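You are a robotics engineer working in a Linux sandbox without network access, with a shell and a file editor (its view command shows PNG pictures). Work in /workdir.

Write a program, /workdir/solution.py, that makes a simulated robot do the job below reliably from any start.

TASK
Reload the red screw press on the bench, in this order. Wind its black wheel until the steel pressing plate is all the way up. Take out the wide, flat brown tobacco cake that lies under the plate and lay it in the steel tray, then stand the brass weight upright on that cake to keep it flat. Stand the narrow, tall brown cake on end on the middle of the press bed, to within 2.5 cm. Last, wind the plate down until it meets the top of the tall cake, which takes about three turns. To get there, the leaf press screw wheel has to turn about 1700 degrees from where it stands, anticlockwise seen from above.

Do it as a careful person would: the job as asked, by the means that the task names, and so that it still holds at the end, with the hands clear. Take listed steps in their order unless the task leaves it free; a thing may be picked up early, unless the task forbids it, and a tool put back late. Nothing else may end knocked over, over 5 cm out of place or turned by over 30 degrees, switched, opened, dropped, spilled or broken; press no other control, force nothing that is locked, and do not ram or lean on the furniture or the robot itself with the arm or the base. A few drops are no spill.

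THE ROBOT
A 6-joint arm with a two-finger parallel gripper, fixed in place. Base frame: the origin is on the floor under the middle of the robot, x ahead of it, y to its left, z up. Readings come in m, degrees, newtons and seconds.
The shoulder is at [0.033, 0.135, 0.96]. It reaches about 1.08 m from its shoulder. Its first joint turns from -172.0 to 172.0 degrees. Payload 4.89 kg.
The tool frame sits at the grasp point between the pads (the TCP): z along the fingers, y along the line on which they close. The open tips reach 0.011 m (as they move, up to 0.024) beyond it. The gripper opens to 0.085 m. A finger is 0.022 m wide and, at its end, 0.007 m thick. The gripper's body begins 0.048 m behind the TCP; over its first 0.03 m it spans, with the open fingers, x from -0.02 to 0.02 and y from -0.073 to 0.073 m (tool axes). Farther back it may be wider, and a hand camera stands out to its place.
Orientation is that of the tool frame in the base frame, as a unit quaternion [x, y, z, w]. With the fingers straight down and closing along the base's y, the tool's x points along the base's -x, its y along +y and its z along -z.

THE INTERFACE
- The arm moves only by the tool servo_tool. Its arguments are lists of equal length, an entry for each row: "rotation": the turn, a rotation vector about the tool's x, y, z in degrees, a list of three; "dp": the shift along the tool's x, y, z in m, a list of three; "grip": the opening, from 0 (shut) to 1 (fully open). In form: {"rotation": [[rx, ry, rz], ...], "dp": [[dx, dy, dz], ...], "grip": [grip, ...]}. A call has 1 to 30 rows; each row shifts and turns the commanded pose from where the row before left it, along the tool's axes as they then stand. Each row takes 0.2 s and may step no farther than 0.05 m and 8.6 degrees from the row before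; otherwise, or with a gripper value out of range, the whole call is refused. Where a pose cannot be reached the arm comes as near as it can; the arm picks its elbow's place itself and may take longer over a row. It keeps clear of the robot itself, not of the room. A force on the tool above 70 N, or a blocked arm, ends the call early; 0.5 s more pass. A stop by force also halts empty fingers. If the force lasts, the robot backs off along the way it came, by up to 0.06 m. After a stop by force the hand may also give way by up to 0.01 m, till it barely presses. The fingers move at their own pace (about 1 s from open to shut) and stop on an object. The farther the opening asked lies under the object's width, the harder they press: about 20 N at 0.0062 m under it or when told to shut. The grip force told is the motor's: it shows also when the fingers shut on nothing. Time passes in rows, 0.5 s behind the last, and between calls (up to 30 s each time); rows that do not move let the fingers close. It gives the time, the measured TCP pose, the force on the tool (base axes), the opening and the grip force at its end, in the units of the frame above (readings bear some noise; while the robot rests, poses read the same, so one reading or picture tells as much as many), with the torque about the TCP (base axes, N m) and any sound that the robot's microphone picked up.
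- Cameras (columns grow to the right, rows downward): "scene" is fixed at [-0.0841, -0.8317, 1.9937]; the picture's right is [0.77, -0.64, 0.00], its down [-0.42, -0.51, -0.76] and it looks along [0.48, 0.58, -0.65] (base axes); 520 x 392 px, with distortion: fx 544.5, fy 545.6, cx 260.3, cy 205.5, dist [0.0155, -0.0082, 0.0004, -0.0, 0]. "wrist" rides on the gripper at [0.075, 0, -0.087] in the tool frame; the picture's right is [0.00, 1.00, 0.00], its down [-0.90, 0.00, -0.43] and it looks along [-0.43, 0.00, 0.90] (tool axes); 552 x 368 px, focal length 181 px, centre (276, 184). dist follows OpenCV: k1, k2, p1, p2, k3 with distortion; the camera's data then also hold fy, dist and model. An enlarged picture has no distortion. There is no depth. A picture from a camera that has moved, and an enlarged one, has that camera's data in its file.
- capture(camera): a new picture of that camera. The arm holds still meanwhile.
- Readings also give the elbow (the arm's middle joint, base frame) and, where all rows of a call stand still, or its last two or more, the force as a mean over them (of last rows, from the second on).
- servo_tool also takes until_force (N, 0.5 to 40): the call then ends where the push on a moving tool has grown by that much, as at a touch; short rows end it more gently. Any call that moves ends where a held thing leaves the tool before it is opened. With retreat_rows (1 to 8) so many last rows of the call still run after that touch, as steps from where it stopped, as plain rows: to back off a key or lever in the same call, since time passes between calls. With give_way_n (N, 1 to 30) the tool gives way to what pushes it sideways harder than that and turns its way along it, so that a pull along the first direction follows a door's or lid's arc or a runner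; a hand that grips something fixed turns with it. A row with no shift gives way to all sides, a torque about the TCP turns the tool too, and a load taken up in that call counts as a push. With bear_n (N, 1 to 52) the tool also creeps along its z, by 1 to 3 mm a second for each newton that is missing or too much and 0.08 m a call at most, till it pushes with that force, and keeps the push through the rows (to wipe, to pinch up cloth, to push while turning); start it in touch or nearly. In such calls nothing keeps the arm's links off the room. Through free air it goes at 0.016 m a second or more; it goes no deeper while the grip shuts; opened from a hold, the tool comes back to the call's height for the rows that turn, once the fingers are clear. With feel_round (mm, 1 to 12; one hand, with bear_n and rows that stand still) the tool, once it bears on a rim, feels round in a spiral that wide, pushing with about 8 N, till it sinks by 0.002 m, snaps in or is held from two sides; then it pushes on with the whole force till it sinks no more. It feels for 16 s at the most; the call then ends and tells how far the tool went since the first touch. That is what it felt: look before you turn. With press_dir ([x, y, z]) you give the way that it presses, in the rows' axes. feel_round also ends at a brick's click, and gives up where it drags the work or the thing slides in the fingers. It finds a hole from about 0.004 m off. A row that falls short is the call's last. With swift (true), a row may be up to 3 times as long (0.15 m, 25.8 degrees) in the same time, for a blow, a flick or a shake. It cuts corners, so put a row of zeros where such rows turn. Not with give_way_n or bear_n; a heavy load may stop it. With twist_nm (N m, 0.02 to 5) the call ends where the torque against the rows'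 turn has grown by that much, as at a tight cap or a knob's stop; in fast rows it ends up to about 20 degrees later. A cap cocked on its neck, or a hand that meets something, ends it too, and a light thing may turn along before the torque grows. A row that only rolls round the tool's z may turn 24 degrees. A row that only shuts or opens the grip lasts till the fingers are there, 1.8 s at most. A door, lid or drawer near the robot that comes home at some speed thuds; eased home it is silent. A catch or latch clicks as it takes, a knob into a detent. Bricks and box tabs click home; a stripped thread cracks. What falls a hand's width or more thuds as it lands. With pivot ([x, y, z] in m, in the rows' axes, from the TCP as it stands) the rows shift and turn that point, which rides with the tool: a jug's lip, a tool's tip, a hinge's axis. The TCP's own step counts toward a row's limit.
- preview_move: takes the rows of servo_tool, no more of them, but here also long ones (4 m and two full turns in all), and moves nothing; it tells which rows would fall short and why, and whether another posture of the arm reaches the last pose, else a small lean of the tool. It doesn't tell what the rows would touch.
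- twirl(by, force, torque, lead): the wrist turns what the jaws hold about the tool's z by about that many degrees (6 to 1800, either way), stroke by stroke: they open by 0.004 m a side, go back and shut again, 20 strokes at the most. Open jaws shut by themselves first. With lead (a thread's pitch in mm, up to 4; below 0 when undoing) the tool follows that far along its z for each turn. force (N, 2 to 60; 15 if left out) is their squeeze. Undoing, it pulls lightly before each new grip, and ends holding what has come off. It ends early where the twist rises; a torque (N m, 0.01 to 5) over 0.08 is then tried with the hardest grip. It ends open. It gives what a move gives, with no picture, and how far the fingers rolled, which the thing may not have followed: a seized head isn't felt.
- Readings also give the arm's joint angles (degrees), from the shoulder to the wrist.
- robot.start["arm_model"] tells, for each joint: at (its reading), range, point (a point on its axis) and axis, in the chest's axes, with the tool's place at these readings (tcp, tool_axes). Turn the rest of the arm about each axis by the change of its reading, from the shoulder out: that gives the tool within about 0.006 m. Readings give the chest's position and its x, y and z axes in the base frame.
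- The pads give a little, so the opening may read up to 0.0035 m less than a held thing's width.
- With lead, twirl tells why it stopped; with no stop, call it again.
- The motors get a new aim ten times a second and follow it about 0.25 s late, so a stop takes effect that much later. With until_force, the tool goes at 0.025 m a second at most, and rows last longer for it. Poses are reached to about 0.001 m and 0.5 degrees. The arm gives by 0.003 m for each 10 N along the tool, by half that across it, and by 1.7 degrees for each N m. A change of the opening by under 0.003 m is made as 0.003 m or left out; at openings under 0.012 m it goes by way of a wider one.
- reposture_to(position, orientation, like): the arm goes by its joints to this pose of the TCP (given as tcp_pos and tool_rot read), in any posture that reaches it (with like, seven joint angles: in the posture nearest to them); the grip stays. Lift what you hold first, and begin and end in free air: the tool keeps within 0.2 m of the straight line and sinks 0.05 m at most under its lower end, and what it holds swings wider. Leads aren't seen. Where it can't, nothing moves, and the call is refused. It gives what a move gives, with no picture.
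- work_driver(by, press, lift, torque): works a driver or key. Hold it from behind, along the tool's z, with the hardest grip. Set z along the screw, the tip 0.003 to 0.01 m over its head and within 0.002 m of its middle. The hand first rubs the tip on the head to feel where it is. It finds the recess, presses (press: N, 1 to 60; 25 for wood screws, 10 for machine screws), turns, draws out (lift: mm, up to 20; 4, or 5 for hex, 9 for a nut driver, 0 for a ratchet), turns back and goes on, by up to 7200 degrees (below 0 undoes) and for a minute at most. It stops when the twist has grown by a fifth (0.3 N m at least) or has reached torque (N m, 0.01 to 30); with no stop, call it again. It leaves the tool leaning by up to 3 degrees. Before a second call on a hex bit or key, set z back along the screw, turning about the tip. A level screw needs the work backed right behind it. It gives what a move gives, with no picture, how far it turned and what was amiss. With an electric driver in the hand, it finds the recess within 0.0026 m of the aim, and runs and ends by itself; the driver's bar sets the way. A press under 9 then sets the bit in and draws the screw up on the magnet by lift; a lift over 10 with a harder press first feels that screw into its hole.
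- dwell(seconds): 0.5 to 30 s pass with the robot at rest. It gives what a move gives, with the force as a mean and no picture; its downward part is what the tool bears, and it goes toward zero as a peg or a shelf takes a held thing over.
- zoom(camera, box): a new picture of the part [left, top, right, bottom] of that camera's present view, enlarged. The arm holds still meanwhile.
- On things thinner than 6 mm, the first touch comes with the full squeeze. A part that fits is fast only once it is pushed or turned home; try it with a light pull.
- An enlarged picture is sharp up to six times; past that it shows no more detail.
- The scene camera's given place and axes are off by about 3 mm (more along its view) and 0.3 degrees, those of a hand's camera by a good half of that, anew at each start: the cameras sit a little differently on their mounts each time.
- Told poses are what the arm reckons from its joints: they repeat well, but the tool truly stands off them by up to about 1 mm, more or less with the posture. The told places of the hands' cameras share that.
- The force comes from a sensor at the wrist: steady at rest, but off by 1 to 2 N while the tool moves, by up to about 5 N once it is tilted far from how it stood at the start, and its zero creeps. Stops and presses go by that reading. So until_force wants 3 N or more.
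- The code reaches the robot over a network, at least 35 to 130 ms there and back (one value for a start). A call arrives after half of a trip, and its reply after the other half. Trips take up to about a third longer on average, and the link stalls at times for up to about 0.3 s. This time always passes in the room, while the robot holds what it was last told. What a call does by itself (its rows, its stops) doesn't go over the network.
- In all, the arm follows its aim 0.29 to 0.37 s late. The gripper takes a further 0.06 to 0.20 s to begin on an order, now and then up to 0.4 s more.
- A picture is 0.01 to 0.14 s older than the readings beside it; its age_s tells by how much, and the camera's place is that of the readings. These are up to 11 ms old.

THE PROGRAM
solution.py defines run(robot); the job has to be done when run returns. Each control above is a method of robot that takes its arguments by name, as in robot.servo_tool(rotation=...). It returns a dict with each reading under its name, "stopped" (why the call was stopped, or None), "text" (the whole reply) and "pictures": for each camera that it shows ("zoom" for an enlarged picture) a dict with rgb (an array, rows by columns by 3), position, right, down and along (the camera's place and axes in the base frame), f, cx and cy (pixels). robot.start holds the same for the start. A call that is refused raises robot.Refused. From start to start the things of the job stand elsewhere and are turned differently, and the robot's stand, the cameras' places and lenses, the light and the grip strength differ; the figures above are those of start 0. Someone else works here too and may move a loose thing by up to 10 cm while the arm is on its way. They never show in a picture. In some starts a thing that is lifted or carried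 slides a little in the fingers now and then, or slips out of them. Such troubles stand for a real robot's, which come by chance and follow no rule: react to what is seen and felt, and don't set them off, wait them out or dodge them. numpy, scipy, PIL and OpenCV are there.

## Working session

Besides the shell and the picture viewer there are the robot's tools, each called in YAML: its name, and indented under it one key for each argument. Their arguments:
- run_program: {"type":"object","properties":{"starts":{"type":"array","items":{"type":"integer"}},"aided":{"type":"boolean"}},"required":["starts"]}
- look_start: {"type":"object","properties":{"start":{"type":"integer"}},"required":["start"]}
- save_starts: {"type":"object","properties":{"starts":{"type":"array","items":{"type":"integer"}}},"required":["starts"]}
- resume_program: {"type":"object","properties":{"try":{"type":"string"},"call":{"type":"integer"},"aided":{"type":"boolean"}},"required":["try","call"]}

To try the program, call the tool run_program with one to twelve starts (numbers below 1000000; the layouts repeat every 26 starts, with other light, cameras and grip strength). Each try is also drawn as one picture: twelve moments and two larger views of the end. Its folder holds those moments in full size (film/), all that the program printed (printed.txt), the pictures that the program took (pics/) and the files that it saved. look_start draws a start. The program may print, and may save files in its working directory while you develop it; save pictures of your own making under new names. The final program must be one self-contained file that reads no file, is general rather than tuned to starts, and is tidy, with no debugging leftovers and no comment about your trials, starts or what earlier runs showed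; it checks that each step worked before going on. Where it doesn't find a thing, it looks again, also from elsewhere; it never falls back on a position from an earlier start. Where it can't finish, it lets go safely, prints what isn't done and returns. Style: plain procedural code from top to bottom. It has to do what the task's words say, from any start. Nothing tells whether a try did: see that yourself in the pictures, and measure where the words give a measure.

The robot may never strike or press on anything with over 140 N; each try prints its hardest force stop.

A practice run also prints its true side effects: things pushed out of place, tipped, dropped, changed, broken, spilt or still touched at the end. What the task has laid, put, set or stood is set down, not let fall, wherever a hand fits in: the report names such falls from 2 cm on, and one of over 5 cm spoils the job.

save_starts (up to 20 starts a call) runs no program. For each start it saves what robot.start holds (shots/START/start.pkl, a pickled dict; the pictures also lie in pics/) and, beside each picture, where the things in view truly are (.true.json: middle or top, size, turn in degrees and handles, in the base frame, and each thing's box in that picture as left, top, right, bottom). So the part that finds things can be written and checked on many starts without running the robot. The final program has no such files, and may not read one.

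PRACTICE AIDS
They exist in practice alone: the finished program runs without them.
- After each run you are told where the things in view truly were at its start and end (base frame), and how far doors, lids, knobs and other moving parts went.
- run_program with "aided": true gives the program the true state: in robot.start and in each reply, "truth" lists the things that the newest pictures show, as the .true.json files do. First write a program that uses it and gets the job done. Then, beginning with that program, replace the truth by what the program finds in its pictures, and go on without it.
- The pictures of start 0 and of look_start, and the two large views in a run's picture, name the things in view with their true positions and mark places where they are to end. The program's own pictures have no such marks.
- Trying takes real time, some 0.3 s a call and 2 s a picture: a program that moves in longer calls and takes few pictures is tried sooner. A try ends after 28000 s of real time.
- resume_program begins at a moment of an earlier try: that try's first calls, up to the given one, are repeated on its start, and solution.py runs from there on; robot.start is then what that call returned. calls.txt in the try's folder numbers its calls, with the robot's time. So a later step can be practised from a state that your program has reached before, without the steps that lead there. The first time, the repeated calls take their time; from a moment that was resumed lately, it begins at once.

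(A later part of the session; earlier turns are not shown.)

run_program:
  starts: [0,1,2,7,9,11,13,22]
  aided: true

```text
start 0: the program ran to its end; ended at 77 s after 37 calls; force stops 0; side effects: none; picture: runs/009_start0/film.png
truly, at the start (base frame, m): leaf press screw wheel middle [0.789, -0.118, 1.119], turned to 1700.0 degrees (shut 0.0, open 2240.0); parts tray top [0.75, -0.39, 0.824], turned 180.0 degrees; test weight middle [0.55, -0.25, 0.851], turned 90.0 degrees; pressed tobacco cake middle [0.56, -0.1, 0.842], turned 90.0 degrees; leaf drying cabinet vent damper middle [0.647, 0.32, 1.43], turned to -0.0 degrees (shut 0.0, open 90.0); leaf drying cabinet door middle [0.59, 0.418, 1.152], turned to 0.0 degrees (shut 0.0, open 110.0)
truly, at the end (base frame, m): leaf press screw wheel middle [0.78, -0.129, 1.119], turned to -0.0 degrees (shut 0.0, open 2240.0); pressed tobacco cake middle [0.821, -0.169, 0.862], turned 81.0 degrees; parts tray top [0.75, -0.39, 0.824], turned 180.0 degrees; test weight middle [0.55, -0.25, 0.851], turned 90.0 degrees; leaf press bed top [0.78, -0.12, 0.85], turned -90.0 degrees; leaf press platen middle [0.78, -0.12, 0.94], slid to 0.0 (shut 0.0, open 0.056); gloves drawer middle [0.645, -0.2, 0.701], slid to 0.0 (shut 0.0, open 0.348); parts tray middle [0.75, -0.39, 0.835], turned 180.0 degrees; tied leaf stack middle [0.54, 0.12, 0.832], turned -96.0 degrees
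truly, parts that move: leaf press screw wheel turns from 0 (shut) to 2240 (open) degrees: 1700 at the start, -0 to 1700 on the way, -0 at the end; leaf drying cabinet vent damper turns from 0 (shut) to 90 (open) degrees: -0 at the start, -0 to -0 on the way, -0 at the end; leaf drying cabinet door turns from 0 (shut) to 110 (open) degrees: 0 at the start, 0 to 0 on the way, 0 at the end; leaf press needle turns from 0 (shut) to 180 (open) degrees: -0 at the start, -0 to -0 on the way, -0 at the end; leaf press platen slides from 0 (shut) to 56 (open) mm: 42.5 at the start, 0 to 42.5 on the way, 0 at the end; gloves drawer slides from 0 (shut) to 348 (open) mm: 0 at the start, 0 to 0 on the way, 0 at the end
[3.8] travel [-0.1973  0.0329  1.25  ] room 0.1292 enough 0.0180 1
[11.6] crank gap 0.0176 [-0.1 -2.2  0. ]
[17.3] turn 300.0 wheel 1406.5 Ft 4.4 Fr 19.5 False 0.0173
[23.1] turn 600.0 wheel 1104.7 Ft 3.1 Fr -2.8 False 0.0173
[28.8] turn 900.0 wheel 801.1 Ft 3.3 Fr 0.1 False 0.0176
[34.6] turn 1200.0 wheel 505.2 Ft 4.2 Fr 12.8 False 0.0176
[40.3] turn 1500.0 wheel 202.5 Ft 3.3 Fr -2.6 False 0.0176
[43.5] turn 1640.0 wheel 61.8 Ft 2.9 Fr -2.2 False 0.0176
[47.2] turn 1685.0 wheel 19.5 Ft 3.4 Fr 0.4 False 0.0173
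[49.9] turn 1705.7 wheel -0.0 Ft 1.0 Fr 2.4 True 0.0173
[50.9] turn 1707.2 wheel -0.0 Ft 6.3 Fr 5.1 False 0.0173
[51.8] turn 1708.7 wheel -0.0 Ft 14.2 Fr 4.3 False 0.0173
[55.6] released -0.0
[55.6] (np.float64(1708.6667719691873), np.True_)
[55.6] survey 0 0.11718257008230656
[55.6] travel [-0.33 -0.06  1.  ] room 0.0221 enough 0.0180 1
[59.2] travel [-0.21  0.    0.94] room 0.0611 enough 0.0180 1
[61.2] survey 0 0.11718257008230656
[61.2] travel [-0.33 -0.06  1.  ] room 0.0654 enough 0.0180 1
[64.3] shuttle heading 0 0.009513251286597168
[64.3] travel [-0.0916  0.      0.9169] room 0.0177 enough 0.0157 1
[66.8] pick flat cake [0.   0.   0.85] 0
      truth flat cake [0.    0.    0.862] -> [ 0.041 -0.049  0.862] tilt 0 yaw 81.0 tcp [-0.0386 -0.      0.8852]
[73.0] gap 0.0 16.1 [ 1.9 -0.1 -4.3]
[76.8] shuttle heading 0 -0.01621716829433803
GIVEUP the way under the plate is blocked

start 1: the program ran to its end; ended at 242 s after 156 calls; force stops 0; side effects: none; picture: runs/009_start1/film.png
truly, at the start (base frame, m): leaf press screw wheel middle [0.839, 0.232, 1.119], turned to 1700.0 degrees (shut 0.0, open 2240.0); parts tray top [0.8, -0.04, 0.824], turned -180.0 degrees; test weight middle [0.6, 0.1, 0.851], turned 90.0 degrees; pressed tobacco cake middle [0.61, 0.25, 0.842], turned 90.0 degrees
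truly, at the end (base frame, m): leaf press screw wheel middle [0.828, 0.221, 1.119], turned to 1094.7 degrees (shut 0.0, open 2240.0); pressed tobacco cake middle [0.78, -0.04, 0.836], turned 89.0 degrees; parts tray top [0.8, -0.04, 0.824], turned -180.0 degrees; test weight middle [0.781, -0.04, 0.879], turned 64.0 degrees; pressed tobacco cake middle [0.83, 0.23, 0.872], turned 76.0 degrees; leaf press bed top [0.83, 0.23, 0.85], turned -90.0 degrees; leaf press platen middle [0.83, 0.23, 0.912], slid to 0.0274 (shut 0.0, open 0.056); gloves drawer middle [0.695, 0.15, 0.701], slid to 0.0 (shut 0.0, open 0.348); tied leaf stack middle [0.59, 0.47, 0.832], turned -96.0 degrees; parts tray middle [0.8, -0.04, 0.835], turned -180.0 degrees
truly, parts that move: leaf press screw wheel turns from 0 (shut) to 2240 (open) degrees: 1700 at the start, -0 to 1700.4 on the way, 1094.7 at the end; leaf press needle turns from 0 (shut) to 180 (open) degrees: -0 at the start, -0 to -0 on the way, -0 at the end; leaf press platen slides from 0 (shut) to 56 (open) mm: 42.5 at the start, 0 to 42.5 on the way, 27.4 at the end; gloves drawer slides from 0 (shut) to 348 (open) mm: 0 at the start, 0 to 0 on the way, 0 at the end; leaf conditioner door turns from 0 (shut) to 110 (open) degrees: 0 at the start, 0 to 0 on the way, 0 at the end
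3.6058 -0.0917  4.1243] tilt 0 at [-0.121 -0.246  0.893] gap 0.042 t 141.5
[141.5] carry 0.042 [ 1.  -1.1 -5.3] None
[141.5] heading -19.17983011986423 0.017066115894266876
[141.5] carry_over [0.007]
[141.5] carry room 0.01706611589426677
[143.6] carry 0.042 [ 0.6 -1.2 -4.7] None
[147.4] lower [-0.      0.      0.0005] [ 0.9 -1.6 -3.1] gap 0.042
[148.6] let go 2 0.003448132810957859
[150.9] survey 0 0.13124086281068711
[150.9] travel [-0.33 -0.06  1.  ] room 0.0422 enough 0.0180 1
[154.9] heading 24.44395478041654 0.02808209575962095
[154.9] travel [-0.2942 -0.0137  0.9154] room 0.0689 enough 0.0180 1
[158.4] pick tall cake [-0.22  0.02  0.82] 24.44395478041654
[164.0] gap 0.0372 43.9 [-1.6 -1.9 -0.9]
[164.0] heading 9.949402992913882 0.016985854632341854
[164.0] carry_over [0.007]
[164.0] carry room 0.011683196707670984
      inhand tall cake [-1.8988 -0.058   8.3439] tilt 0 at [-0.06   0.001  0.886] gap 0.0372 t 167.6
[167.6] carry 0.0372 [-0.5 -1.7 -1.4] None
[171.6] lower [-0.      0.     -0.0003] [-0.7 -1.6  0.1] gap 0.0372
[172.9] let go 2 0.01624341097022612
[176.6] shuttle heading 0 0.01878324785941413
[176.6] travel [-0.1526  0.001   0.9201] room 0.0635 enough 0.0180 1
[179.7] pick tall cake [-0.061  0.001  0.85 ] 0
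[185.4] gap 0.0376 43.6 [-1.4 -1.9 -0.3]
[185.4] shuttle heading 0 0.00748526989522159
[185.4] carry room 0.006275132834989372
      inhand tall cake [-0.2039  0.2663  6.0727] tilt 0 at [0.    0.    0.877] gap 0.0376 t 187.4
[187.4] carry 0.0376 [-1.6 -1.8 -0.6] None
[189.6] lower [-0.     -0.      0.0002] [-1.3 -2.1  0.2] gap 0.0376
[190.8] let go 2 0.0062478038344725905
[193.1] travel [-0.23  0.    0.91] room 0.0292 enough 0.0157 1
[196.3] travel [-0.1916 -0.0572  1.25  ] room 0.0777 enough 0.0180 1
[204.7] crank gap 0.0175 [ 1.3 -0.6 -0.3]
[210.3] turn 300.0 wheel 298.7 Ft 5.3 Fr -1.1 False 0.0173
[216.0] turn 600.0 wheel 596.3 Ft 5.0 Fr 25.2 False 0.0173
[221.6] turn 900.0 wheel 892.4 Ft 5.0 Fr 5.4 False 0.0173
[225.1] turn 1060.0 wheel 1055.9 Ft 4.2 Fr -1.6 False 0.0175
[228.7] turn 1105.0 wheel 1096.4 Ft 11.5 Fr 11.7 False 0.0175
[230.3] turn 1105.0 wheel 1098.8 Ft 9.2 Fr 3.3 True 0.0175
[231.1] turn 1106.5 wheel 1099.0 Ft 12.5 Fr 2.8 False 0.0175
[231.9] turn 1108.0 wheel 1099.4 Ft 17.5 Fr 1.2 False 0.0175
[237.6] released 1094.7
[237.6] (np.float64(1108.0), np.True_)
[237.6] travel [-0.23  0.    0.91] room 0.0429 enough 0.0180 1
[240.1] survey 0 0.13124086281068711
[240.1] travel [-0.33 -0.06  1.  ] room 0.0776 enough 0.0180 1

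start 2: the program ran to its end; ended at 76 s after 38 calls; force stops 0; side effects: none; picture: runs/009_start2/film.png
truly, at the start (base frame, m): leaf press screw wheel middle [0.686, -0.359, 1.119], turned to 1700.0 degrees (shut 0.0, open 2240.0); parts tray top [0.467, -0.523, 0.824], turned 135.0 degrees; test weight middle [0.424, -0.283, 0.851], turned 45.0 degrees; pressed tobacco cake middle [0.537, -0.184, 0.842], turned 45.0 degrees
truly, at the end (base frame, m): leaf press screw wheel middle [0.672, -0.36, 1.119], turned to 0.0 degrees (shut 0.0, open 2240.0); pressed tobacco cake middle [0.744, -0.366, 0.862], turned 47.0 degrees; parts tray top [0.467, -0.523, 0.824], turned 135.0 degrees; pressed tobacco cake middle [0.537, -0.184, 0.842], turned 45.0 degrees; leaf press bed top [0.679, -0.354, 0.85], turned -135.0 degrees; leaf press platen middle [0.679, -0.354, 0.94], slid to 0.0 (shut 0.0, open 0.056); gloves drawer middle [0.527, -0.315, 0.701], slid to 0.0 (shut 0.0, open 0.348); parts tray middle [0.467, -0.523, 0.835], turned 135.0 degrees
truly, parts that move: leaf press screw wheel turns from 0 (shut) to 2240 (open) degrees: 1700 at the start, -0 to 1700 on the way, 0 at the end; leaf press needle turns from 0 (shut) to 180 (open) degrees: -0 at the start, -0 to -0 on the way, -0 at the end; leaf press platen slides from 0 (shut) to 56 (open) mm: 42.5 at the start, 0 to 42.5 on the way, 0 at the end; gloves drawer slides from 0 (shut) to 348 (open) mm: 0 at the start, 0 to 0 on the way, 0 at the end
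[3.8] travel [-0.193  -0.0525  1.25  ] room 0.1374 enough 0.0180 1
[11.1] crank gap 0.0175 [ 0.495  -0.2121  0.1   ]
[16.8] turn 300.0 wheel 1406.8 Ft 5.7 Fr 10.5 False 0.0179
[22.5] turn 600.0 wheel 1103.5 Ft 7.2 Fr -2.8 False 0.0171
[28.2] turn 900.0 wheel 803.1 Ft 7.0 Fr 14.3 False 0.0175
[33.9] turn 1200.0 wheel 504.9 Ft 5.9 Fr 2.0 False 0.0175
[39.6] turn 1500.0 wheel 201.0 Ft 6.7 Fr -1.0 False 0.0175
[42.7] turn 1640.0 wheel 62.4 Ft 8.3 Fr 7.2 False 0.0175
[46.3] turn 1685.0 wheel 19.0 Ft 6.1 Fr -3.7 False 0.0171
[48.9] turn 1704.3 wheel -0.0 Ft 1.7 Fr -2.2 True 0.0171
[49.8] turn 1705.8 wheel -0.0 Ft 8.5 Fr -3.2 False 0.0171
[50.7] turn 1707.3 wheel -0.0 Ft 16.6 Fr -4.3 False 0.0171
[56.1] released 0.0
[56.1] (np.float64(1707.3332957161224), np.True_)
[56.1] survey 0 0.13231877284082472
[56.1] travel [-0.33 -0.06  1.  ] room 0.0368 enough 0.0180 1
[59.5] travel [-0.21  0.    0.94] room 0.0611 enough 0.0180 1
[61.5] survey 0 0.13231877284082472
[61.5] travel [-0.33 -0.06  1.  ] room 0.0654 enough 0.0180 1
[63.5] shuttle heading 0 0.009513251286597168
[63.5] travel [-0.0916  0.      0.9169] room 0.0177 enough 0.0157 1
[65.8] pick flat cake [0.   0.   0.85] 0
      truth flat cake [0.    0.    0.862] -> [0.0544 0.0375 0.862 ] tilt 0 yaw 47.0 tcp [-0.0387  0.0001  0.8848]
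[72.0] gap 0.0 32.6 [ 1.5556 -2.9698  2.6   ]
[75.6] shuttle heading 0 -0.024766921009278964
GIVEUP the way under the plate is blocked

start 7: the program ran to its end; ended at 231 s after 141 calls; force stops 0; side effects: none; picture: runs/009_start7/film.png
truly, at the start (base frame, m): leaf press screw wheel middle [0.789, 0.082, 1.119], turned to 1700.0 degrees (shut 0.0, open 2240.0); parts tray top [0.75, -0.19, 0.824], turned -180.0 degrees; test weight middle [0.55, -0.05, 0.851], turned 90.0 degrees; pressed tobacco cake middle [0.56, 0.1, 0.842], turned 90.0 degrees
truly, at the end (base frame, m): leaf press screw wheel middle [0.778, 0.071, 1.119], turned to 1094.4 degrees (shut 0.0, open 2240.0); pressed tobacco cake middle [0.73, -0.191, 0.836], turned 78.0 degrees; parts tray top [0.75, -0.19, 0.824], turned -180.0 degrees; test weight middle [0.73, -0.191, 0.879], turned 80.0 degrees; pressed tobacco cake middle [0.78, 0.08, 0.872], turned 97.0 degrees; leaf press bed top [0.78, 0.08, 0.85], turned -90.0 degrees; leaf press platen middle [0.78, 0.08, 0.912], slid to 0.0274 (shut 0.0, open 0.056); gloves drawer middle [0.645, 0.0, 0.701], slid to 0.0 (shut 0.0, open 0.348); tied leaf stack middle [0.54, 0.32, 0.832], turned -96.0 degrees; parts tray middle [0.75, -0.19, 0.835], turned -180.0 degrees
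truly, parts that move: leaf press screw wheel turns from 0 (shut) to 2240 (open) degrees: 1700 at the start, -0 to 1700.4 on the way, 1094.4 at the end; leaf press needle turns from 0 (shut) to 180 (open) degrees: -0 at the start, -0 to -0 on the way, -0 at the end; leaf press platen slides from 0 (shut) to 56 (open) mm: 42.5 at the start, 0 to 42.5 on the way, 27.4 at the end; gloves drawer slides from 0 (shut) to 348 (open) mm: 0 at the start, 0 to 0 on the way, 0 at the end; leaf conditioner door turns from 0 (shut) to 110 (open) degrees: 0 at the start, 0 to 0 on the way, 0 at the end; tags drawer slides from 0 (shut) to 348 (open) mm: 0 at the start, 0 to 0 on the way, 0 at the end

[126.2] travel [-0.33 -0.06  1.  ] room 0.0607 enough 0.0180 1
[129.6] heading 11.298913631217278 0.02808209575962095
[129.6] travel [-0.2999  0.004   0.9154] room 0.0689 enough 0.0180 1
[131.5] pick tall cake [-0.22  0.02  0.82] 11.298913631217278
      truth tall cake [-0.22   0.02   0.842] -> [-0.241 -0.012  0.842] tilt 0 yaw 99.0 tcp [-0.2549  0.0107  0.876 ]
      truth tall cake [-0.24  -0.012  0.842] -> [-0.236 -0.008  0.842] tilt 0 yaw 99.0 tcp [-0.2538  0.0117  0.8746]
[136.4] heading 8.449706121684248 0.02808209575962095
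[136.4] travel [-0.3166 -0.02    0.9154] room 0.0581 enough 0.0180 1
[139.3] pick tall cake [-0.236 -0.008  0.82 ] 8.449706121684248
[145.7] gap 0.0375 20.3 [ 0.6 -3.   1.4]
[145.7] heading 6.902671485846354 0.018779555363231778
[145.7] carry_over [0.007]
[145.7] carry room 0.014231649713335792
      inhand tall cake [-1.0424  0.7345  8.6391] tilt 0 at [-0.059 -0.001  0.885] gap 0.0375 t 149.5
[149.5] carry 0.0375 [ 0.4 -2.8  0.2] None
[153.4] lower [ 0.     -0.      0.0001] [-0.4 -3.4  1.7] gap 0.0375
[154.7] let go 2 0.016243410970226118
[159.3] shuttle heading 0 0.017605745046511766
[159.3] travel [-0.1506 -0.001   0.9201] room 0.0651 enough 0.0180 1
[160.9] pick tall cake [-0.059 -0.001  0.85 ] 0
[167.3] gap 0.0372 20.6 [-0.2 -3.8  0.4]
[167.3] shuttle heading 0 0.00748526989522159
[167.3] carry room 0.006275132834989372
      inhand tall cake [-0.5746 -0.0242  6.3819] tilt 0 at [0.    0.    0.877] gap 0.0372 t 169.2
[169.2] carry 0.0372 [ 1.1 -4.2 -0.3] None
[171.3] lower [-0.     -0.      0.0006] [ 0.9 -3.5  0.6] gap 0.0372
[172.6] let go 2 0.0058947522735346355
[174.9] travel [-0.23  0.    0.91] room 0.0292 enough 0.0157 1
[178.4] travel [-0.1988 -0.0221  1.25  ] room 0.0777 enough 0.0180 1
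[190.6] crank gap 0.0176 [ 0.3 -0.2 -0.2]
[196.3] turn 300.0 wheel 299.6 Ft 3.1 Fr 2.0 False 0.0176
[202.1] turn 600.0 wheel 597.1 Ft 2.2 Fr 17.1 False 0.0171
[207.8] turn 900.0 wheel 895.1 Ft 3.2 Fr 2.6 False 0.0171
[211.4] turn 1060.0 wheel 1057.7 Ft 3.9 Fr -1.3 False 0.0176
[215.1] turn 1105.0 wheel 1097.6 Ft 10.4 Fr 8.8 False 0.0176
[216.6] turn 1105.0 wheel 1098.7 Ft 8.6 Fr 4.4 True 0.0176
[217.5] turn 1106.5 wheel 1098.6 Ft 13.3 Fr 4.9 False 0.0176
[218.4] turn 1108.0 wheel 1099.4 Ft 17.4 Fr 5.1 False 0.0176
[224.4] released 1094.4
[224.4] (np.float64(1108.0), np.True_)
[224.4] travel [-0.23  0.    0.91] room 0.0365 enough 0.0180 1
[228.8] survey 0 0.1428714985014032
[228.8] travel [-0.33 -0.06  1.  ] room 0.0776 enough 0.0180 1

start 9: the program ran to its end; ended at 224 s after 136 calls; force stops 0; side effects: none; picture: runs/009_start9/film.png
truly, at the start (base frame, m): leaf press screw wheel middle [0.686, -0.288, 1.119], turned to 1700.0 degrees (shut 0.0, open 2240.0); parts tray top [0.467, -0.453, 0.824], turned 135.0 degrees; test weight middle [0.424, -0.212, 0.851], turned 45.0 degrees; pressed tobacco cake middle [0.537, -0.113, 0.842], turned 45.0 degrees
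truly, at the end (base frame, m): leaf press screw wheel middle [0.671, -0.288, 1.119], turned to 1094.7 degrees (shut 0.0, open 2240.0); pressed tobacco cake middle [0.453, -0.439, 0.836], turned 43.0 degrees; parts tray top [0.467, -0.453, 0.824], turned 135.0 degrees; test weight middle [0.453, -0.439, 0.879], turned 12.0 degrees; pressed tobacco cake middle [0.679, -0.282, 0.872], turned 24.0 degrees; leaf press bed top [0.679, -0.283, 0.85], turned -135.0 degrees; leaf press platen middle [0.679, -0.283, 0.912], slid to 0.0274 (shut 0.0, open 0.056); gloves drawer middle [0.527, -0.244, 0.701], slid to 0.0 (shut 0.0, open 0.348); tied leaf stack middle [0.679, 0.056, 0.832], turned -141.0 degrees; parts tray middle [0.467, -0.453, 0.835], turned 135.0 degrees
truly, parts that move: leaf press screw wheel turns from 0 (shut) to 2240 (open) degrees: 1700 at the start, -0 to 1700 on the way, 1094.7 at the end; leaf press needle turns from 0 (shut) to 180 (open) degrees: -0 at the start, -0 to -0 on the way, -0 at the end; leaf press platen slides from 0 (shut) to 56 (open) mm: 42.5 at the start, 0 to 42.5 on the way, 27.4 at the end; gloves drawer slides from 0 (shut) to 348 (open) mm: 0 at the start, 0 to 0 on the way, 0 at the end; leaf conditioner door turns from 0 (shut) to 110 (open) degrees: 0 at the start, 0 to 0 on the way, 0 at the end; tags drawer slides from 0 (shut) to 348 (open) mm: 0 at the start, 0 to 0 on the way, 0 at the end
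ry room 0.016524209685801462
[125.4] carry 0.042 [ 1.6971 -0.4243 -4.5   ] None
[129.2] lower [-0.      0.     -0.0003] [ 1.9092 -0.3536 -2.2   ] gap 0.042
[130.4] let go 2 0.003448132810957877
[135.0] survey 0 0.1321503867500273
[135.0] travel [-0.33 -0.06  1.  ] room 0.0437 enough 0.0180 1
[137.4] heading 31.672475697339177 0.02808209575962095
[137.4] travel [-0.29   -0.023   0.9154] room 0.0689 enough 0.0180 1
[139.6] pick tall cake [-0.2206  0.0198  0.82  ] 31.672475697339177
[145.3] gap 0.0376 35.0 [3.3234 1.3435 3.6   ]
[145.3] heading 10.351809726919395 0.01675521047389532
[145.3] carry_over [0.007]
[145.3] carry room 0.011354657478981869
      inhand tall cake [-2.1877 -0.2886  8.0044] tilt 0 at [-0.0601  0.0007  0.885 ] gap 0.0376 t 148.9
[148.9] carry 0.0376 [3.1113 0.2828 1.6   ] None
[152.9] lower [ 0.     -0.      0.0001] [2.8284 0.7071 3.    ] gap 0.0376
[154.1] let go 2 0.01624341097022613
[156.4] shuttle heading 0 0.018238061889036695
[156.4] travel [-0.1517  0.0007  0.9201] room 0.0629 enough 0.0180 1
[157.9] pick tall cake [-0.0601  0.0007  0.85  ] 0
[164.1] gap 0.0376 33.8 [4.1012 0.4243 3.    ]
[164.1] shuttle heading 0 0.00748526989522159
[164.1] carry room 0.006275132834989372
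      inhand tall cake [-0.7516 -0.2076  6.1157] tilt 0 at [-0.0007  0.0007  0.877 ] gap 0.0376 t 166.0
[166.0] carry 0.0376 [3.1113 0.2828 2.    ] None
[168.3] lower [-0.     -0.      0.0002] [3.9598 0.1414 2.7   ] gap 0.0376
[169.5] let go 2 0.006247803834472561
[171.8] travel [-0.23  0.    0.91] room 0.0292 enough 0.0157 1
[173.4] travel [-0.1874 -0.0698  1.25  ] room 0.0773 enough 0.0180 1
[183.4] crank gap 0.0177 [ 1.4142 -0.4243  0.6   ]
[189.1] turn 300.0 wheel 297.9 Ft 6.1 Fr -1.7 False 0.0177
[194.8] turn 600.0 wheel 598.4 Ft 3.2 Fr 20.1 False 0.0173
[200.4] turn 900.0 wheel 892.7 Ft 5.2 Fr 6.1 False 0.0173
[203.9] turn 1060.0 wheel 1055.2 Ft 5.7 Fr -2.3 False 0.0177
[207.5] turn 1099.0 wheel 1093.6 Ft -2.3 Fr 2.9 True 0.0177
[208.4] turn 1100.5 wheel 1093.6 Ft 1.6 Fr 3.8 False 0.0177
[209.3] turn 1102.0 wheel 1094.3 Ft 5.6 Fr 1.5 False 0.0177
[210.2] turn 1103.5 wheel 1094.9 Ft 7.0 Fr 3.0 False 0.0177
[211.8] turn 1104.2 wheel 1098.6 Ft 9.6 Fr 2.3 True 0.0177
[212.7] turn 1105.7 wheel 1098.6 Ft 14.2 Fr 2.5 False 0.0177
[218.0] released 1094.7
[218.0] (np.float64(1105.6665350224746), np.True_)
[218.0] travel [-0.23  0.    0.91] room 0.0424 enough 0.0180 1
[220.7] survey 0 0.1321503867500273
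[220.7] travel [-0.33 -0.06  1.  ] room 0.0776 enough 0.0180 1

start 11: the program ran to its end; ended at 227 s after 139 calls; force stops 0; side effects: none; picture: runs/009_start11/film.png
truly, at the start (base frame, m): leaf press screw wheel middle [0.616, -0.43, 1.119], turned to 1700.0 degrees (shut 0.0, open 2240.0); parts tray top [0.396, -0.594, 0.824], turned 135.0 degrees; test weight middle [0.353, -0.354, 0.851], turned 45.0 degrees; pressed tobacco cake middle [0.467, -0.255, 0.842], turned 45.0 degrees
truly, at the end (base frame, m): leaf press screw wheel middle [0.6, -0.429, 1.119], turned to 1094.2 degrees (shut 0.0, open 2240.0); pressed tobacco cake middle [0.383, -0.58, 0.836], turned 33.0 degrees; parts tray top [0.396, -0.594, 0.824], turned 135.0 degrees; test weight middle [0.383, -0.58, 0.879], turned 35.0 degrees; pressed tobacco cake middle [0.608, -0.424, 0.872], turned 40.0 degrees; leaf press bed top [0.608, -0.424, 0.85], turned -135.0 degrees; leaf press platen middle [0.608, -0.424, 0.912], slid to 0.0274 (shut 0.0, open 0.056); tied leaf stack middle [0.608, -0.085, 0.832], turned -141.0 degrees; gloves drawer middle [0.456, -0.385, 0.701], slid to 0.0 (shut 0.0, open 0.348); parts tray middle [0.396, -0.594, 0.835], turned 135.0 degrees
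truly, parts that move: leaf press screw wheel turns from 0 (shut) to 2240 (open) degrees: 1700 at the start, -0 to 1700 on the way, 1094.2 at the end; leaf press needle turns from 0 (shut) to 180 (open) degrees: -0 at the start, -0 to -0 on the way, -0 at the end; leaf press platen slides from 0 (shut) to 56 (open) mm: 42.5 at the start, 0 to 42.5 on the way, 27.4 at the end; gloves drawer slides from 0 (shut) to 348 (open) mm: 0 at the start, 0 to 0 on the way, 0 at the end; leaf conditioner door turns from 0 (shut) to 110 (open) degrees: 0 at the start, 0 to 0 on the way, 0 at the end; tags drawer slides from 0 (shut) to 348 (open) mm: 0 at the start, 0 to 0 on the way, 0 at the end
 -0.2489  0.893 ] gap 0.042 t 121.2
[121.2] carry 0.042 [ 0.9192 -0.495  -5.8   ] None
[121.2] heading -15.962173581120629 0.022567700035246288
[121.2] carry_over [0.007]
[121.2] carry room 0.022567700035246267
[123.4] carry 0.042 [ 0.2828 -1.2728 -5.5   ] None
[127.2] lower [-0.      0.     -0.0003] [ 0.4243 -1.5556 -4.7   ] gap 0.042
[128.4] let go 2 0.003448132810957862
[132.0] survey 0 0.12554470367328252
[132.0] travel [-0.33 -0.06  1.  ] room 0.0624 enough 0.0180 1
[135.4] heading 12.931390400108832 0.02808209575962095
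[135.4] travel [-0.2986  0.0016  0.9154] room 0.0689 enough 0.0180 1
[138.8] pick tall cake [-0.2192  0.0198  0.82  ] 12.931390400108832
[145.1] gap 0.0376 42.6 [ 0.0707 -0.7778 -1.4   ]
[145.1] heading 7.956903053252733 0.018150732280026758
[145.1] carry_over [0.007]
[145.1] carry room 0.013340269901851458
      inhand tall cake [-2.4806  0.1468  7.2059] tilt 0 at [-0.0601  0.0007  0.886 ] gap 0.0376 t 148.7
[148.7] carry 0.0376 [ 0.2828 -0.8485 -1.7   ] None
[152.8] lower [ 0.     -0.     -0.0007] [ 0.7071 -0.4243 -1.1   ] gap 0.0376
[154.0] let go 2 0.01624341097022612
[158.6] shuttle heading 0 0.018666097434541763
[158.6] travel [-0.1524 -0.      0.9201] room 0.0649 enough 0.0180 1
[160.2] pick tall cake [-0.0608 -0.      0.85  ] 0
[166.5] gap 0.0376 42.5 [ 0.6364 -0.7778 -1.7   ]
[166.5] shuttle heading 0 0.00748526989522159
[166.5] carry room 0.006275132834989372
      inhand tall cake [-0.102   0.4782  6.2009] tilt 0 at [0.    0.    0.878] gap 0.0376 t 168.5
[168.5] carry 0.0376 [ 0.0707 -1.3435 -2.1   ] None
[170.7] lower [-0.     -0.     -0.0001] [ 0.5657 -0.5657 -1.3   ] gap 0.0376
[172.0] let go 2 0.006602339739111165
[174.3] travel [-0.23  0.    0.91] room 0.0292 enough 0.0157 1
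[177.6] travel [-0.1984 -0.0253  1.25  ] room 0.0777 enough 0.0180 1
[188.4] crank gap 0.0172 [0.495  0.2121 0.1   ]
[194.1] turn 300.0 wheel 299.3 Ft 4.7 Fr 0.9 False 0.0177
[199.7] turn 600.0 wheel 595.7 Ft 6.5 Fr 27.8 False 0.0172
[205.4] turn 900.0 wheel 893.5 Ft 4.9 Fr 1.6 False 0.0177
[208.9] turn 1060.0 wheel 1057.0 Ft 3.9 Fr -2.3 False 0.0177
[212.5] turn 1105.0 wheel 1097.3 Ft 9.9 Fr 8.8 False 0.0177
[214.1] turn 1105.0 wheel 1098.8 Ft 9.6 Fr 4.0 True 0.0177
[214.9] turn 1106.5 wheel 1099.0 Ft 14.7 Fr 3.9 False 0.0177
[220.7] released 1094.2
[220.7] (np.float64(1106.5), np.True_)
[220.7] travel [-0.23  0.    0.91] room 0.0357 enough 0.0180 1
[224.9] survey 0 0.12554470367328252
[224.9] travel [-0.33 -0.06  1.  ] room 0.0776 enough 0.0180 1

start 13: the program ran to its end; ended at 223 s after 136 calls; force stops 0; side effects: none; picture: runs/009_start13/film.png
truly, at the start (base frame, m): leaf press screw wheel middle [0.686, -0.359, 1.119], turned to 1700.0 degrees (shut 0.0, open 2240.0); parts tray top [0.467, -0.523, 0.824], turned 135.0 degrees; test weight middle [0.424, -0.283, 0.851], turned 45.0 degrees; pressed tobacco cake middle [0.537, -0.184, 0.842], turned 45.0 degrees
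truly, at the end (base frame, m): leaf press screw wheel middle [0.671, -0.358, 1.119], turned to 1094.6 degrees (shut 0.0, open 2240.0); pressed tobacco cake middle [0.453, -0.51, 0.836], turned 50.0 degrees; parts tray top [0.467, -0.523, 0.824], turned 135.0 degrees; test weight middle [0.454, -0.511, 0.879], turned 18.0 degrees; pressed tobacco cake middle [0.68, -0.354, 0.872], turned 33.0 degrees; leaf press bed top [0.679, -0.354, 0.85], turned -135.0 degrees; leaf press platen middle [0.679, -0.354, 0.912], slid to 0.0274 (shut 0.0, open 0.056); gloves drawer middle [0.527, -0.314, 0.701], slid to 0.0 (shut 0.0, open 0.348); tied leaf stack middle [0.679, -0.014, 0.832], turned -141.0 degrees; parts tray middle [0.467, -0.523, 0.835], turned 135.0 degrees
truly, parts that move: leaf press screw wheel turns from 0 (shut) to 2240 (open) degrees: 1700 at the start, -0 to 1700 on the way, 1094.6 at the end; leaf press needle turns from 0 (shut) to 180 (open) degrees: -0 at the start, -0 to -0 on the way, -0 at the end; leaf press platen slides from 0 (shut) to 56 (open) mm: 42.5 at the start, 0 to 42.5 on the way, 27.4 at the end; gloves drawer slides from 0 (shut) to 348 (open) mm: 0 at the start, 0 to 0 on the way, 0 at the end; leaf conditioner door turns from 0 (shut) to 110 (open) degrees: 0 at the start, 0 to 0 on the way, 0 at the end
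.3234 -9.4   ] None
[119.0] heading -19.389625849376223 0.017414371419078638
[119.0] carry_over [0.007]
[119.0] carry room 0.017414371419078534
[121.1] carry 0.0416 [  0.8485  -3.5355 -10.    ] None
[124.9] lower [-0.      0.     -0.0007] [ 0.7778 -3.4648 -8.6   ] gap 0.0416
[126.2] let go 2 0.003448132810957832
[130.8] survey 0 0.1322820401870154
[130.8] travel [-0.33 -0.06  1.  ] room 0.0483 enough 0.0180 1
[133.2] heading 23.902132753473676 0.02808209575962095
[133.2] travel [-0.2951 -0.0132  0.9154] room 0.0689 enough 0.0180 1
[136.7] pick tall cake [-0.2206  0.0198  0.82  ] 23.902132753473676
[142.4] gap 0.0377 32.5 [ 2.7577 -1.6263 -2.2   ]
[142.4] heading 12.6095769167623 0.01549838123603498
[142.4] carry_over [0.007]
[142.4] carry room 0.009570202275289989
      inhand tall cake [-1.0043  0.9186  7.8305] tilt 0 at [-0.0594 -0.      0.885 ] gap 0.0377 t 146.0
[146.0] carry 0.0377 [ 2.5456 -2.5456 -3.8   ] None
[149.9] lower [ 0.     -0.     -0.0003] [ 2.687  -2.8284 -3.5   ] gap 0.0377
[151.1] let go 2 0.016243410970226115
[153.4] shuttle heading 0 0.018238061889036695
[153.4] travel [-0.1517  0.0007  0.9201] room 0.0611 enough 0.0180 1
[154.8] pick tall cake [-0.0601  0.0007  0.85  ] 0
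[162.2] gap 0.0372 32.8 [ 2.687  -2.5456 -5.4   ]
[162.2] shuttle heading 0 0.00748526989522159
[162.2] carry room 0.006275132834989372
      inhand tall cake [-0.0844  0.4936  5.7662] tilt 0 at [0.    0.    0.877] gap 0.0372 t 164.2
[164.2] carry 0.0372 [ 3.0406 -3.182  -5.1   ] None
[166.2] lower [-0.     -0.      0.0002] [ 3.3941 -3.1113 -4.6   ] gap 0.0372
[167.7] let go 2 0.006247803834472564
[169.9] travel [-0.23  0.    0.91] room 0.0292 enough 0.0157 1
[171.6] travel [-0.193  -0.0525  1.25  ] room 0.0777 enough 0.0180 1
[183.2] crank gap 0.0176 [0.2828 1.2728 0.9   ]
[188.8] turn 300.0 wheel 299.0 Ft 3.8 Fr 0.7 False 0.0172
[194.5] turn 600.0 wheel 597.1 Ft 5.4 Fr 20.0 False 0.0172
[200.1] turn 900.0 wheel 893.9 Ft 3.1 Fr 4.8 False 0.0172
[203.6] turn 1060.0 wheel 1056.5 Ft 4.6 Fr -3.5 False 0.0176
[207.2] turn 1105.0 wheel 1096.8 Ft 10.4 Fr 11.0 False 0.0176
[208.8] turn 1105.0 wheel 1098.6 Ft 10.0 Fr 1.8 True 0.0176
[209.7] turn 1106.5 wheel 1098.8 Ft 12.9 Fr 1.5 False 0.0176
[210.5] turn 1108.0 wheel 1099.4 Ft 18.6 Fr -0.4 False 0.0176
[216.3] released 1094.6
[216.3] (np.float64(1108.0), np.True_)
[216.3] travel [-0.23  0.    0.91] room 0.0424 enough 0.0180 1
[219.6] survey 0 0.1322820401870154
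[219.6] travel [-0.33 -0.06  1.  ] room 0.0776 enough 0.0180 1

start 22: the program ran to its end; ended at 244 s after 144 calls; force stops 0; side effects: none; picture: runs/009_start22/film.png
truly, at the start (base frame, m): leaf press screw wheel middle [0.686, -0.288, 1.119], turned to 1700.0 degrees (shut 0.0, open 2240.0); parts tray top [0.467, -0.453, 0.824], turned 135.0 degrees; test weight middle [0.424, -0.212, 0.851], turned 45.0 degrees; pressed tobacco cake middle [0.537, -0.113, 0.842], turned 45.0 degrees; leaf conditioner door middle [0.119, -0.573, 0.993], turned to 0.0 degrees (shut 0.0, open 110.0)
truly, at the end (base frame, m): leaf press screw wheel middle [0.671, -0.288, 1.119], turned to 1094.6 degrees (shut 0.0, open 2240.0); pressed tobacco cake middle [0.454, -0.441, 0.836], turned 43.0 degrees; parts tray top [0.467, -0.453, 0.824], turned 135.0 degrees; test weight middle [0.455, -0.441, 0.879], turned 12.0 degrees; pressed tobacco cake middle [0.68, -0.284, 0.872], turned 30.0 degrees; leaf press bed top [0.679, -0.283, 0.85], turned -135.0 degrees; leaf press platen middle [0.679, -0.283, 0.912], slid to 0.0274 (shut 0.0, open 0.056); tied leaf stack middle [0.679, 0.057, 0.832], turned -141.0 degrees; gloves drawer middle [0.527, -0.244, 0.701], slid to 0.0 (shut 0.0, open 0.348); parts tray middle [0.467, -0.453, 0.835], turned 135.0 degrees
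truly, parts that move: leaf press screw wheel turns from 0 (shut) to 2240 (open) degrees: 1700 at the start, -0 to 1700.4 on the way, 1094.6 at the end; leaf conditioner door turns from 0 (shut) to 110 (open) degrees: 0 at the start, 0 to 0 on the way, 0 at the end; leaf press needle turns from 0 (shut) to 180 (open) degrees: -0 at the start, -0 to -0 on the way, -0 at the end; leaf press platen slides from 0 (shut) to 56 (open) mm: 42.5 at the start, 0 to 42.5 on the way, 27.4 at the end; gloves drawer slides from 0 (shut) to 348 (open) mm: 0 at the start, 0 to 0 on the way, 0 at the end; tags drawer slides from 0 (shut) to 348 (open) mm: 0 at the start, 0 to 0 on the way, 0 at the end
198  0.82  ] 31.669780831576176
      truth tall cake [-0.2206  0.0198  0.842 ] -> [-0.2517 -0.0339  0.842 ] tilt 0 yaw 44.0 tcp [-0.2504  0.0009  0.871 ]
[153.0] heading 28.019327218041674 0.02808209575962095
[153.0] travel [-0.3258 -0.0715  0.9154] room -1.0000 enough -1.0020 1
[156.2] pick tall cake [-0.2539 -0.0332  0.82  ] 28.019327218041674
      truth tall cake [-0.2539 -0.0332  0.842 ] -> [-0.2581 -0.0262  0.842 ] tilt 0 yaw 48.0 tcp [-0.2502 -0.0218  0.8484]
[162.7] gap 0.0367 38.9 [-0.2828 -0.5657  2.2   ]
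[162.7] heading 10.34827771635322 0.016757227178754486
[162.7] carry_over [0.007]
[162.7] carry room 0.011357530042648068
      inhand tall cake [-9.7999  0.3719 -3.5233] tilt 0 at [-0.0658  0.0148  0.885 ] gap 0.0367 t 166.9
[166.9] carry 0.0367 [-1.2021 -0.495   1.1   ] None
[171.0] lower [0.     0.     0.0001] [-0.7071 -0.      1.9   ] gap 0.0367
[172.4] let go 2 0.016243410970226125
[177.0] shuttle heading 0 0.021962612664152812
[177.0] travel [-0.1588  0.0148  0.9201] room 0.0630 enough 0.0180 1
[178.7] pick tall cake [-0.0672  0.0148  0.85  ] 0
[184.7] gap 0.0377 39.3 [-2.4749  0.2121  0.8   ]
[184.7] shuttle heading 0 0.00748526989522159
[184.7] carry room 0.006275132834989372
      inhand tall cake [0.1304 0.1063 7.1716] tilt 0 at [0.0014 0.     0.877 ] gap 0.0377 t 186.8
[186.8] carry 0.0377 [-2.1213  0.8485  0.5   ] None
[188.9] lower [-0.     -0.     -0.0001] [-2.192   0.6364  1.7   ] gap 0.0377
[190.3] let go 2 0.006602339739111163
[192.6] travel [-0.23  0.    0.91] room 0.0292 enough 0.0157 1
[194.3] travel [-0.1874 -0.0698  1.25  ] room 0.0773 enough 0.0180 1
[202.9] crank gap 0.0177 [ 0.     -0.9899  0.4   ]
[208.7] turn 300.0 wheel 297.3 Ft 5.2 Fr -1.9 False 0.0173
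[214.4] turn 600.0 wheel 598.0 Ft 2.8 Fr 19.1 False 0.0173
[220.1] turn 900.0 wheel 892.4 Ft 6.0 Fr 4.5 False 0.0177
[223.7] turn 1060.0 wheel 1055.5 Ft 4.9 Fr -2.0 False 0.0177
[227.6] turn 1101.0 wheel 1096.4 Ft 0.4 Fr 2.9 True 0.0177
[228.5] turn 1102.5 wheel 1096.6 Ft 5.3 Fr 1.6 False 0.0177
[229.6] turn 1104.0 wheel 1097.0 Ft 7.3 Fr 1.3 False 0.0177
[230.5] turn 1105.5 wheel 1097.8 Ft 11.4 Fr 2.0 False 0.0177
[232.1] turn 1105.5 wheel 1098.8 Ft 8.8 Fr -0.3 True 0.0177
[233.0] turn 1107.0 wheel 1099.0 Ft 14.7 Fr -1.4 False 0.0177
[239.0] released 1094.6
[239.0] (np.float64(1107.0001015623427), np.True_)
[239.0] travel [-0.23  0.    0.91] room 0.0434 enough 0.0180 1
[241.6] survey 0 0.13212387411557922
[241.6] travel [-0.33 -0.06  1.  ] room 0.0776 enough 0.0180 1
```

```bash
cd /workdir; for s in 0 1 2 7 9 11 13 22; do echo == $s; grep -n "truth\|inhand\|call\|GIVE\|pick" runs/009_start$s/printed.txt | cut -c1-170; done | head -c 16000
```

```text
== 0
22:[66.8] pick flat cake [0.   0.   0.85] 0
23:      truth flat cake [0.    0.    0.862] -> [ 0.041 -0.049  0.862] tilt 0 yaw 81.0 tcp [-0.0386 -0.      0.8852]
26:GIVEUP the way under the plate is blocked
== 1
23:[70.3] pick flat cake [0.   0.   0.85] 0
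27:      inhand flat cake [-7.512  -0.02    8.3276] tilt 0 at [-0.06   0.001  0.866] gap 0.0588 t 78.1
33:[87.3] pick flat cake [-0.059  0.001  0.85 ] -2.0013050269784394
38:      inhand flat cake [-6.6851 -0.1395 14.1418] tilt 0 at [-0.123 -0.25   0.875] gap 0.0588 t 97.9
50:      truth weight [-0.23  -0.13   0.851] -> [-0.202 -0.155  0.851] tilt 0 yaw 89.0 tcp [-0.3058 -0.1426  0.9231]
51:      truth weight [-0.202 -0.155  0.851] -> [-0.186 -0.17   0.851] tilt 0 yaw 91.0 tcp [-0.3057 -0.1428  0.9232]
54:[115.5] pick weight [-0.186 -0.17   0.82 ] 5.8659711417265346
59:      inhand weight [4.2602 0.333  3.9345] tilt 0 at [-0.121 -0.246  0.893] gap 0.042 t 124.5
64:      inhand weight [-17.5604   0.0476   1.0635] tilt 0 at [-0.065 -0.265  0.879] gap 0.0408 t 127.3
70:[133.5] pick weight [-0.065 -0.265  0.848] -18.84213788365566
75:      inhand weight [ 3.6058 -0.0917  4.1243] tilt 0 at [-0.121 -0.246  0.893] gap 0.042 t 141.5
87:[158.4] pick tall cake [-0.22  0.02  0.82] 24.44395478041654
92:      inhand tall cake [-1.8988 -0.058   8.3439] tilt 0 at [-0.06   0.001  0.886] gap 0.0372 t 167.6
98:[179.7] pick tall cake [-0.061  0.001  0.85 ] 0
102:      inhand tall cake [-0.2039  0.2663  6.0727] tilt 0 at [0.    0.    0.877] gap 0.0376 t 187.4
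== 2
22:[65.8] pick flat cake [0.   0.   0.85] 0
23:      truth flat cake [0.    0.    0.862] -> [0.0544 0.0375 0.862 ] tilt 0 yaw 47.0 tcp [-0.0387  0.0001  0.8848]
26:GIVEUP the way under the plate is blocked
== 7
23:[65.7] pick flat cake [0.   0.   0.85] 0
27:      inhand flat cake [-7.6003  0.3338  8.7037] tilt 0 at [-0.06  -0.     0.867] gap 0.0588 t 73.7
33:[80.9] pick flat cake [-0.059 -0.     0.85 ] 6.892329240995068
38:      inhand flat cake [-6.7458 -0.0781 13.4535] tilt 0 at [-0.122 -0.25   0.875] gap 0.0588 t 91.6
50:[106.8] pick weight [-0.23 -0.13  0.82] -5.837914310250587
55:      inhand weight [ 4.0341 -0.1208  3.4076] tilt 0 at [-0.122 -0.25   0.893] gap 0.042 t 116.7
67:[131.5] pick tall cake [-0.22  0.02  0.82] 11.298913631217278
68:      truth tall cake [-0.22   0.02   0.842] -> [-0.241 -0.012  0.842] tilt 0 yaw 99.0 tcp [-0.2549  0.0107  0.876 ]
69:      truth tall cake [-0.24  -0.012  0.842] -> [-0.236 -0.008  0.842] tilt 0 yaw 99.0 tcp [-0.2538  0.0117  0.8746]
72:[139.3] pick tall cake [-0.236 -0.008  0.82 ] 8.449706121684248
77:      inhand tall cake [-1.0424  0.7345  8.6391] tilt 0 at [-0.059 -0.001  0.885] gap 0.0375 t 149.5
83:[160.9] pick tall cake [-0.059 -0.001  0.85 ] 0
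87:      inhand tall cake [-0.5746 -0.0242  6.3819] tilt 0 at [0.    0.    0.877] gap 0.0372 t 169.2
== 9
22:[65.1] pick flat cake [0.   0.   0.85] 0
26:      inhand flat cake [-7.9601 -0.5996  8.1907] tilt 0 at [-0.0601  0.0007  0.867 ] gap 0.0587 t 72.8
32:[81.9] pick flat cake [-0.0594 -0.      0.85  ] -1.6692031639904705
37:      inhand flat cake [-5.2666 -0.0462 14.3879] tilt 0 at [-0.1223 -0.251   0.874 ] gap 0.0587 t 92.5
49:[113.6] pick weight [-0.2305 -0.1301  0.82  ] 14.782726042615677
54:      inhand weight [ 3.7494 -0.6135  4.8893] tilt 0 at [-0.1202 -0.2447  0.892 ] gap 0.042 t 123.2
66:[139.6] pick tall cake [-0.2206  0.0198  0.82  ] 31.672475697339177
71:      inhand tall cake [-2.1877 -0.2886  8.0044] tilt 0 at [-0.0601  0.0007  0.885 ] gap 0.0376 t 148.9
77:[157.9] pick tall cake [-0.0601  0.0007  0.85  ] 0
81:      inhand tall cake [-0.7516 -0.2076  6.1157] tilt 0 at [-0.0007  0.0007  0.877 ] gap 0.0376 t 166.0
== 11
22:[67.8] pick flat cake [0.   0.   0.85] 0
26:      inhand flat cake [-5.97    0.0059  8.8391] tilt 0 at [-0.0594 -0.      0.868 ] gap 0.0588 t 75.8
32:[84.0] pick flat cake [-0.0587 -0.0007  0.85  ] 7.87730194194387
37:      inhand flat cake [-6.4332 -0.2267 13.5009] tilt 0 at [-0.1216 -0.2489  0.875 ] gap 0.0588 t 94.3
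49:[111.3] pick weight [-0.2298 -0.1308  0.82  ] -5.385999482285271
54:      inhand weight [4.0644 0.2505 3.9125] tilt 0 at [-0.1216 -0.2489  0.893 ] gap 0.042 t 121.2
66:[138.8] pick tall cake [-0.2192  0.0198  0.82  ] 12.931390400108832
71:      inhand tall cake [-2.4806  0.1468  7.2059] tilt 0 at [-0.0601  0.0007  0.886 ] gap 0.0376 t 148.7
77:[160.2] pick tall cake [-0.0608 -0.      0.85  ] 0
81:      inhand tall cake [-0.102   0.4782  6.2009] tilt 0 at [0.    0.    0.878] gap 0.0376 t 168.5
== 13
23:[64.9] pick flat cake [0.   0.   0.85] 0
27:      inhand flat cake [-7.2141  0.4662  7.5631] tilt 0 at [-0.0601  0.0007  0.867 ] gap 0.0588 t 72.7
33:[82.4] pick flat cake [-0.0601  0.0007  0.85  ] -7.328584482669669
38:      inhand flat cake [-6.5968  0.269  14.1771] tilt 0 at [-0.123  -0.2503  0.874 ] gap 0.0592 t 92.9
50:[109.4] pick weight [-0.2305 -0.1301  0.82  ] 7.12828659372881
55:      inhand weight [5.0358 0.3426 4.2969] tilt 0 at [-0.1195 -0.2454  0.894 ] gap 0.0416 t 119.0
67:[136.7] pick tall cake [-0.2206  0.0198  0.82  ] 23.902132753473676
72:      inhand tall cake [-1.0043  0.9186  7.8305] tilt 0 at [-0.0594 -0.      0.885 ] gap 0.0377 t 146.0
78:[154.8] pick tall cake [-0.0601  0.0007  0.85  ] 0
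82:      inhand tall cake [-0.0844  0.4936  5.7662] tilt 0 at [0.    0.    0.877] gap 0.0372 t 164.2
== 22
23:[69.3] pick flat cake [0.   0.   0.85] 0
27:      inhand flat cake [-7.1031  0.0996  8.2678] tilt 0 at [-0.0601 -0.0007  0.867 ] gap 0.0588 t 77.6
33:[85.5] pick flat cake [-0.0601 -0.0007  0.85  ] -1.7081121544261642
38:      inhand flat cake [-6.623   0.1283 13.2943] tilt 0 at [-0.1209 -0.251   0.876 ] gap 0.0588 t 96.6
50:[120.6] pick weight [-0.2305 -0.1301  0.82  ] 14.77587910985955
55:      inhand weight [ 3.9691 -0.2214  5.0683] tilt 0 at [-0.1181 -0.2454  0.893 ] gap 0.0422 t 130.9
67:[147.7] pick tall cake [-0.2206  0.0198  0.82  ] 31.669780831576176
68:      truth tall cake [-0.2206  0.0198  0.842 ] -> [-0.2517 -0.0339  0.842 ] tilt 0 yaw 44.0 tcp [-0.2504  0.0009  0.871 ]
71:[156.2] pick tall cake [-0.2539 -0.0332  0.82  ] 28.019327218041674
72:      truth tall cake [-0.2539 -0.0332  0.842 ] -> [-0.2581 -0.0262  0.842 ] tilt 0 yaw 48.0 tcp [-0.2502 -0.0218  0.8484]
77:      inhand tall cake [-9.7999  0.3719 -3.5233] tilt 0 at [-0.0658  0.0148  0.885 ] gap 0.0367 t 166.9
83:[178.7] pick tall cake [-0.0672  0.0148  0.85  ] 0
87:      inhand tall cake [0.1304 0.1063 7.1716] tilt 0 at [0.0014 0.     0.877 ] gap 0.0377 t 186.8
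```

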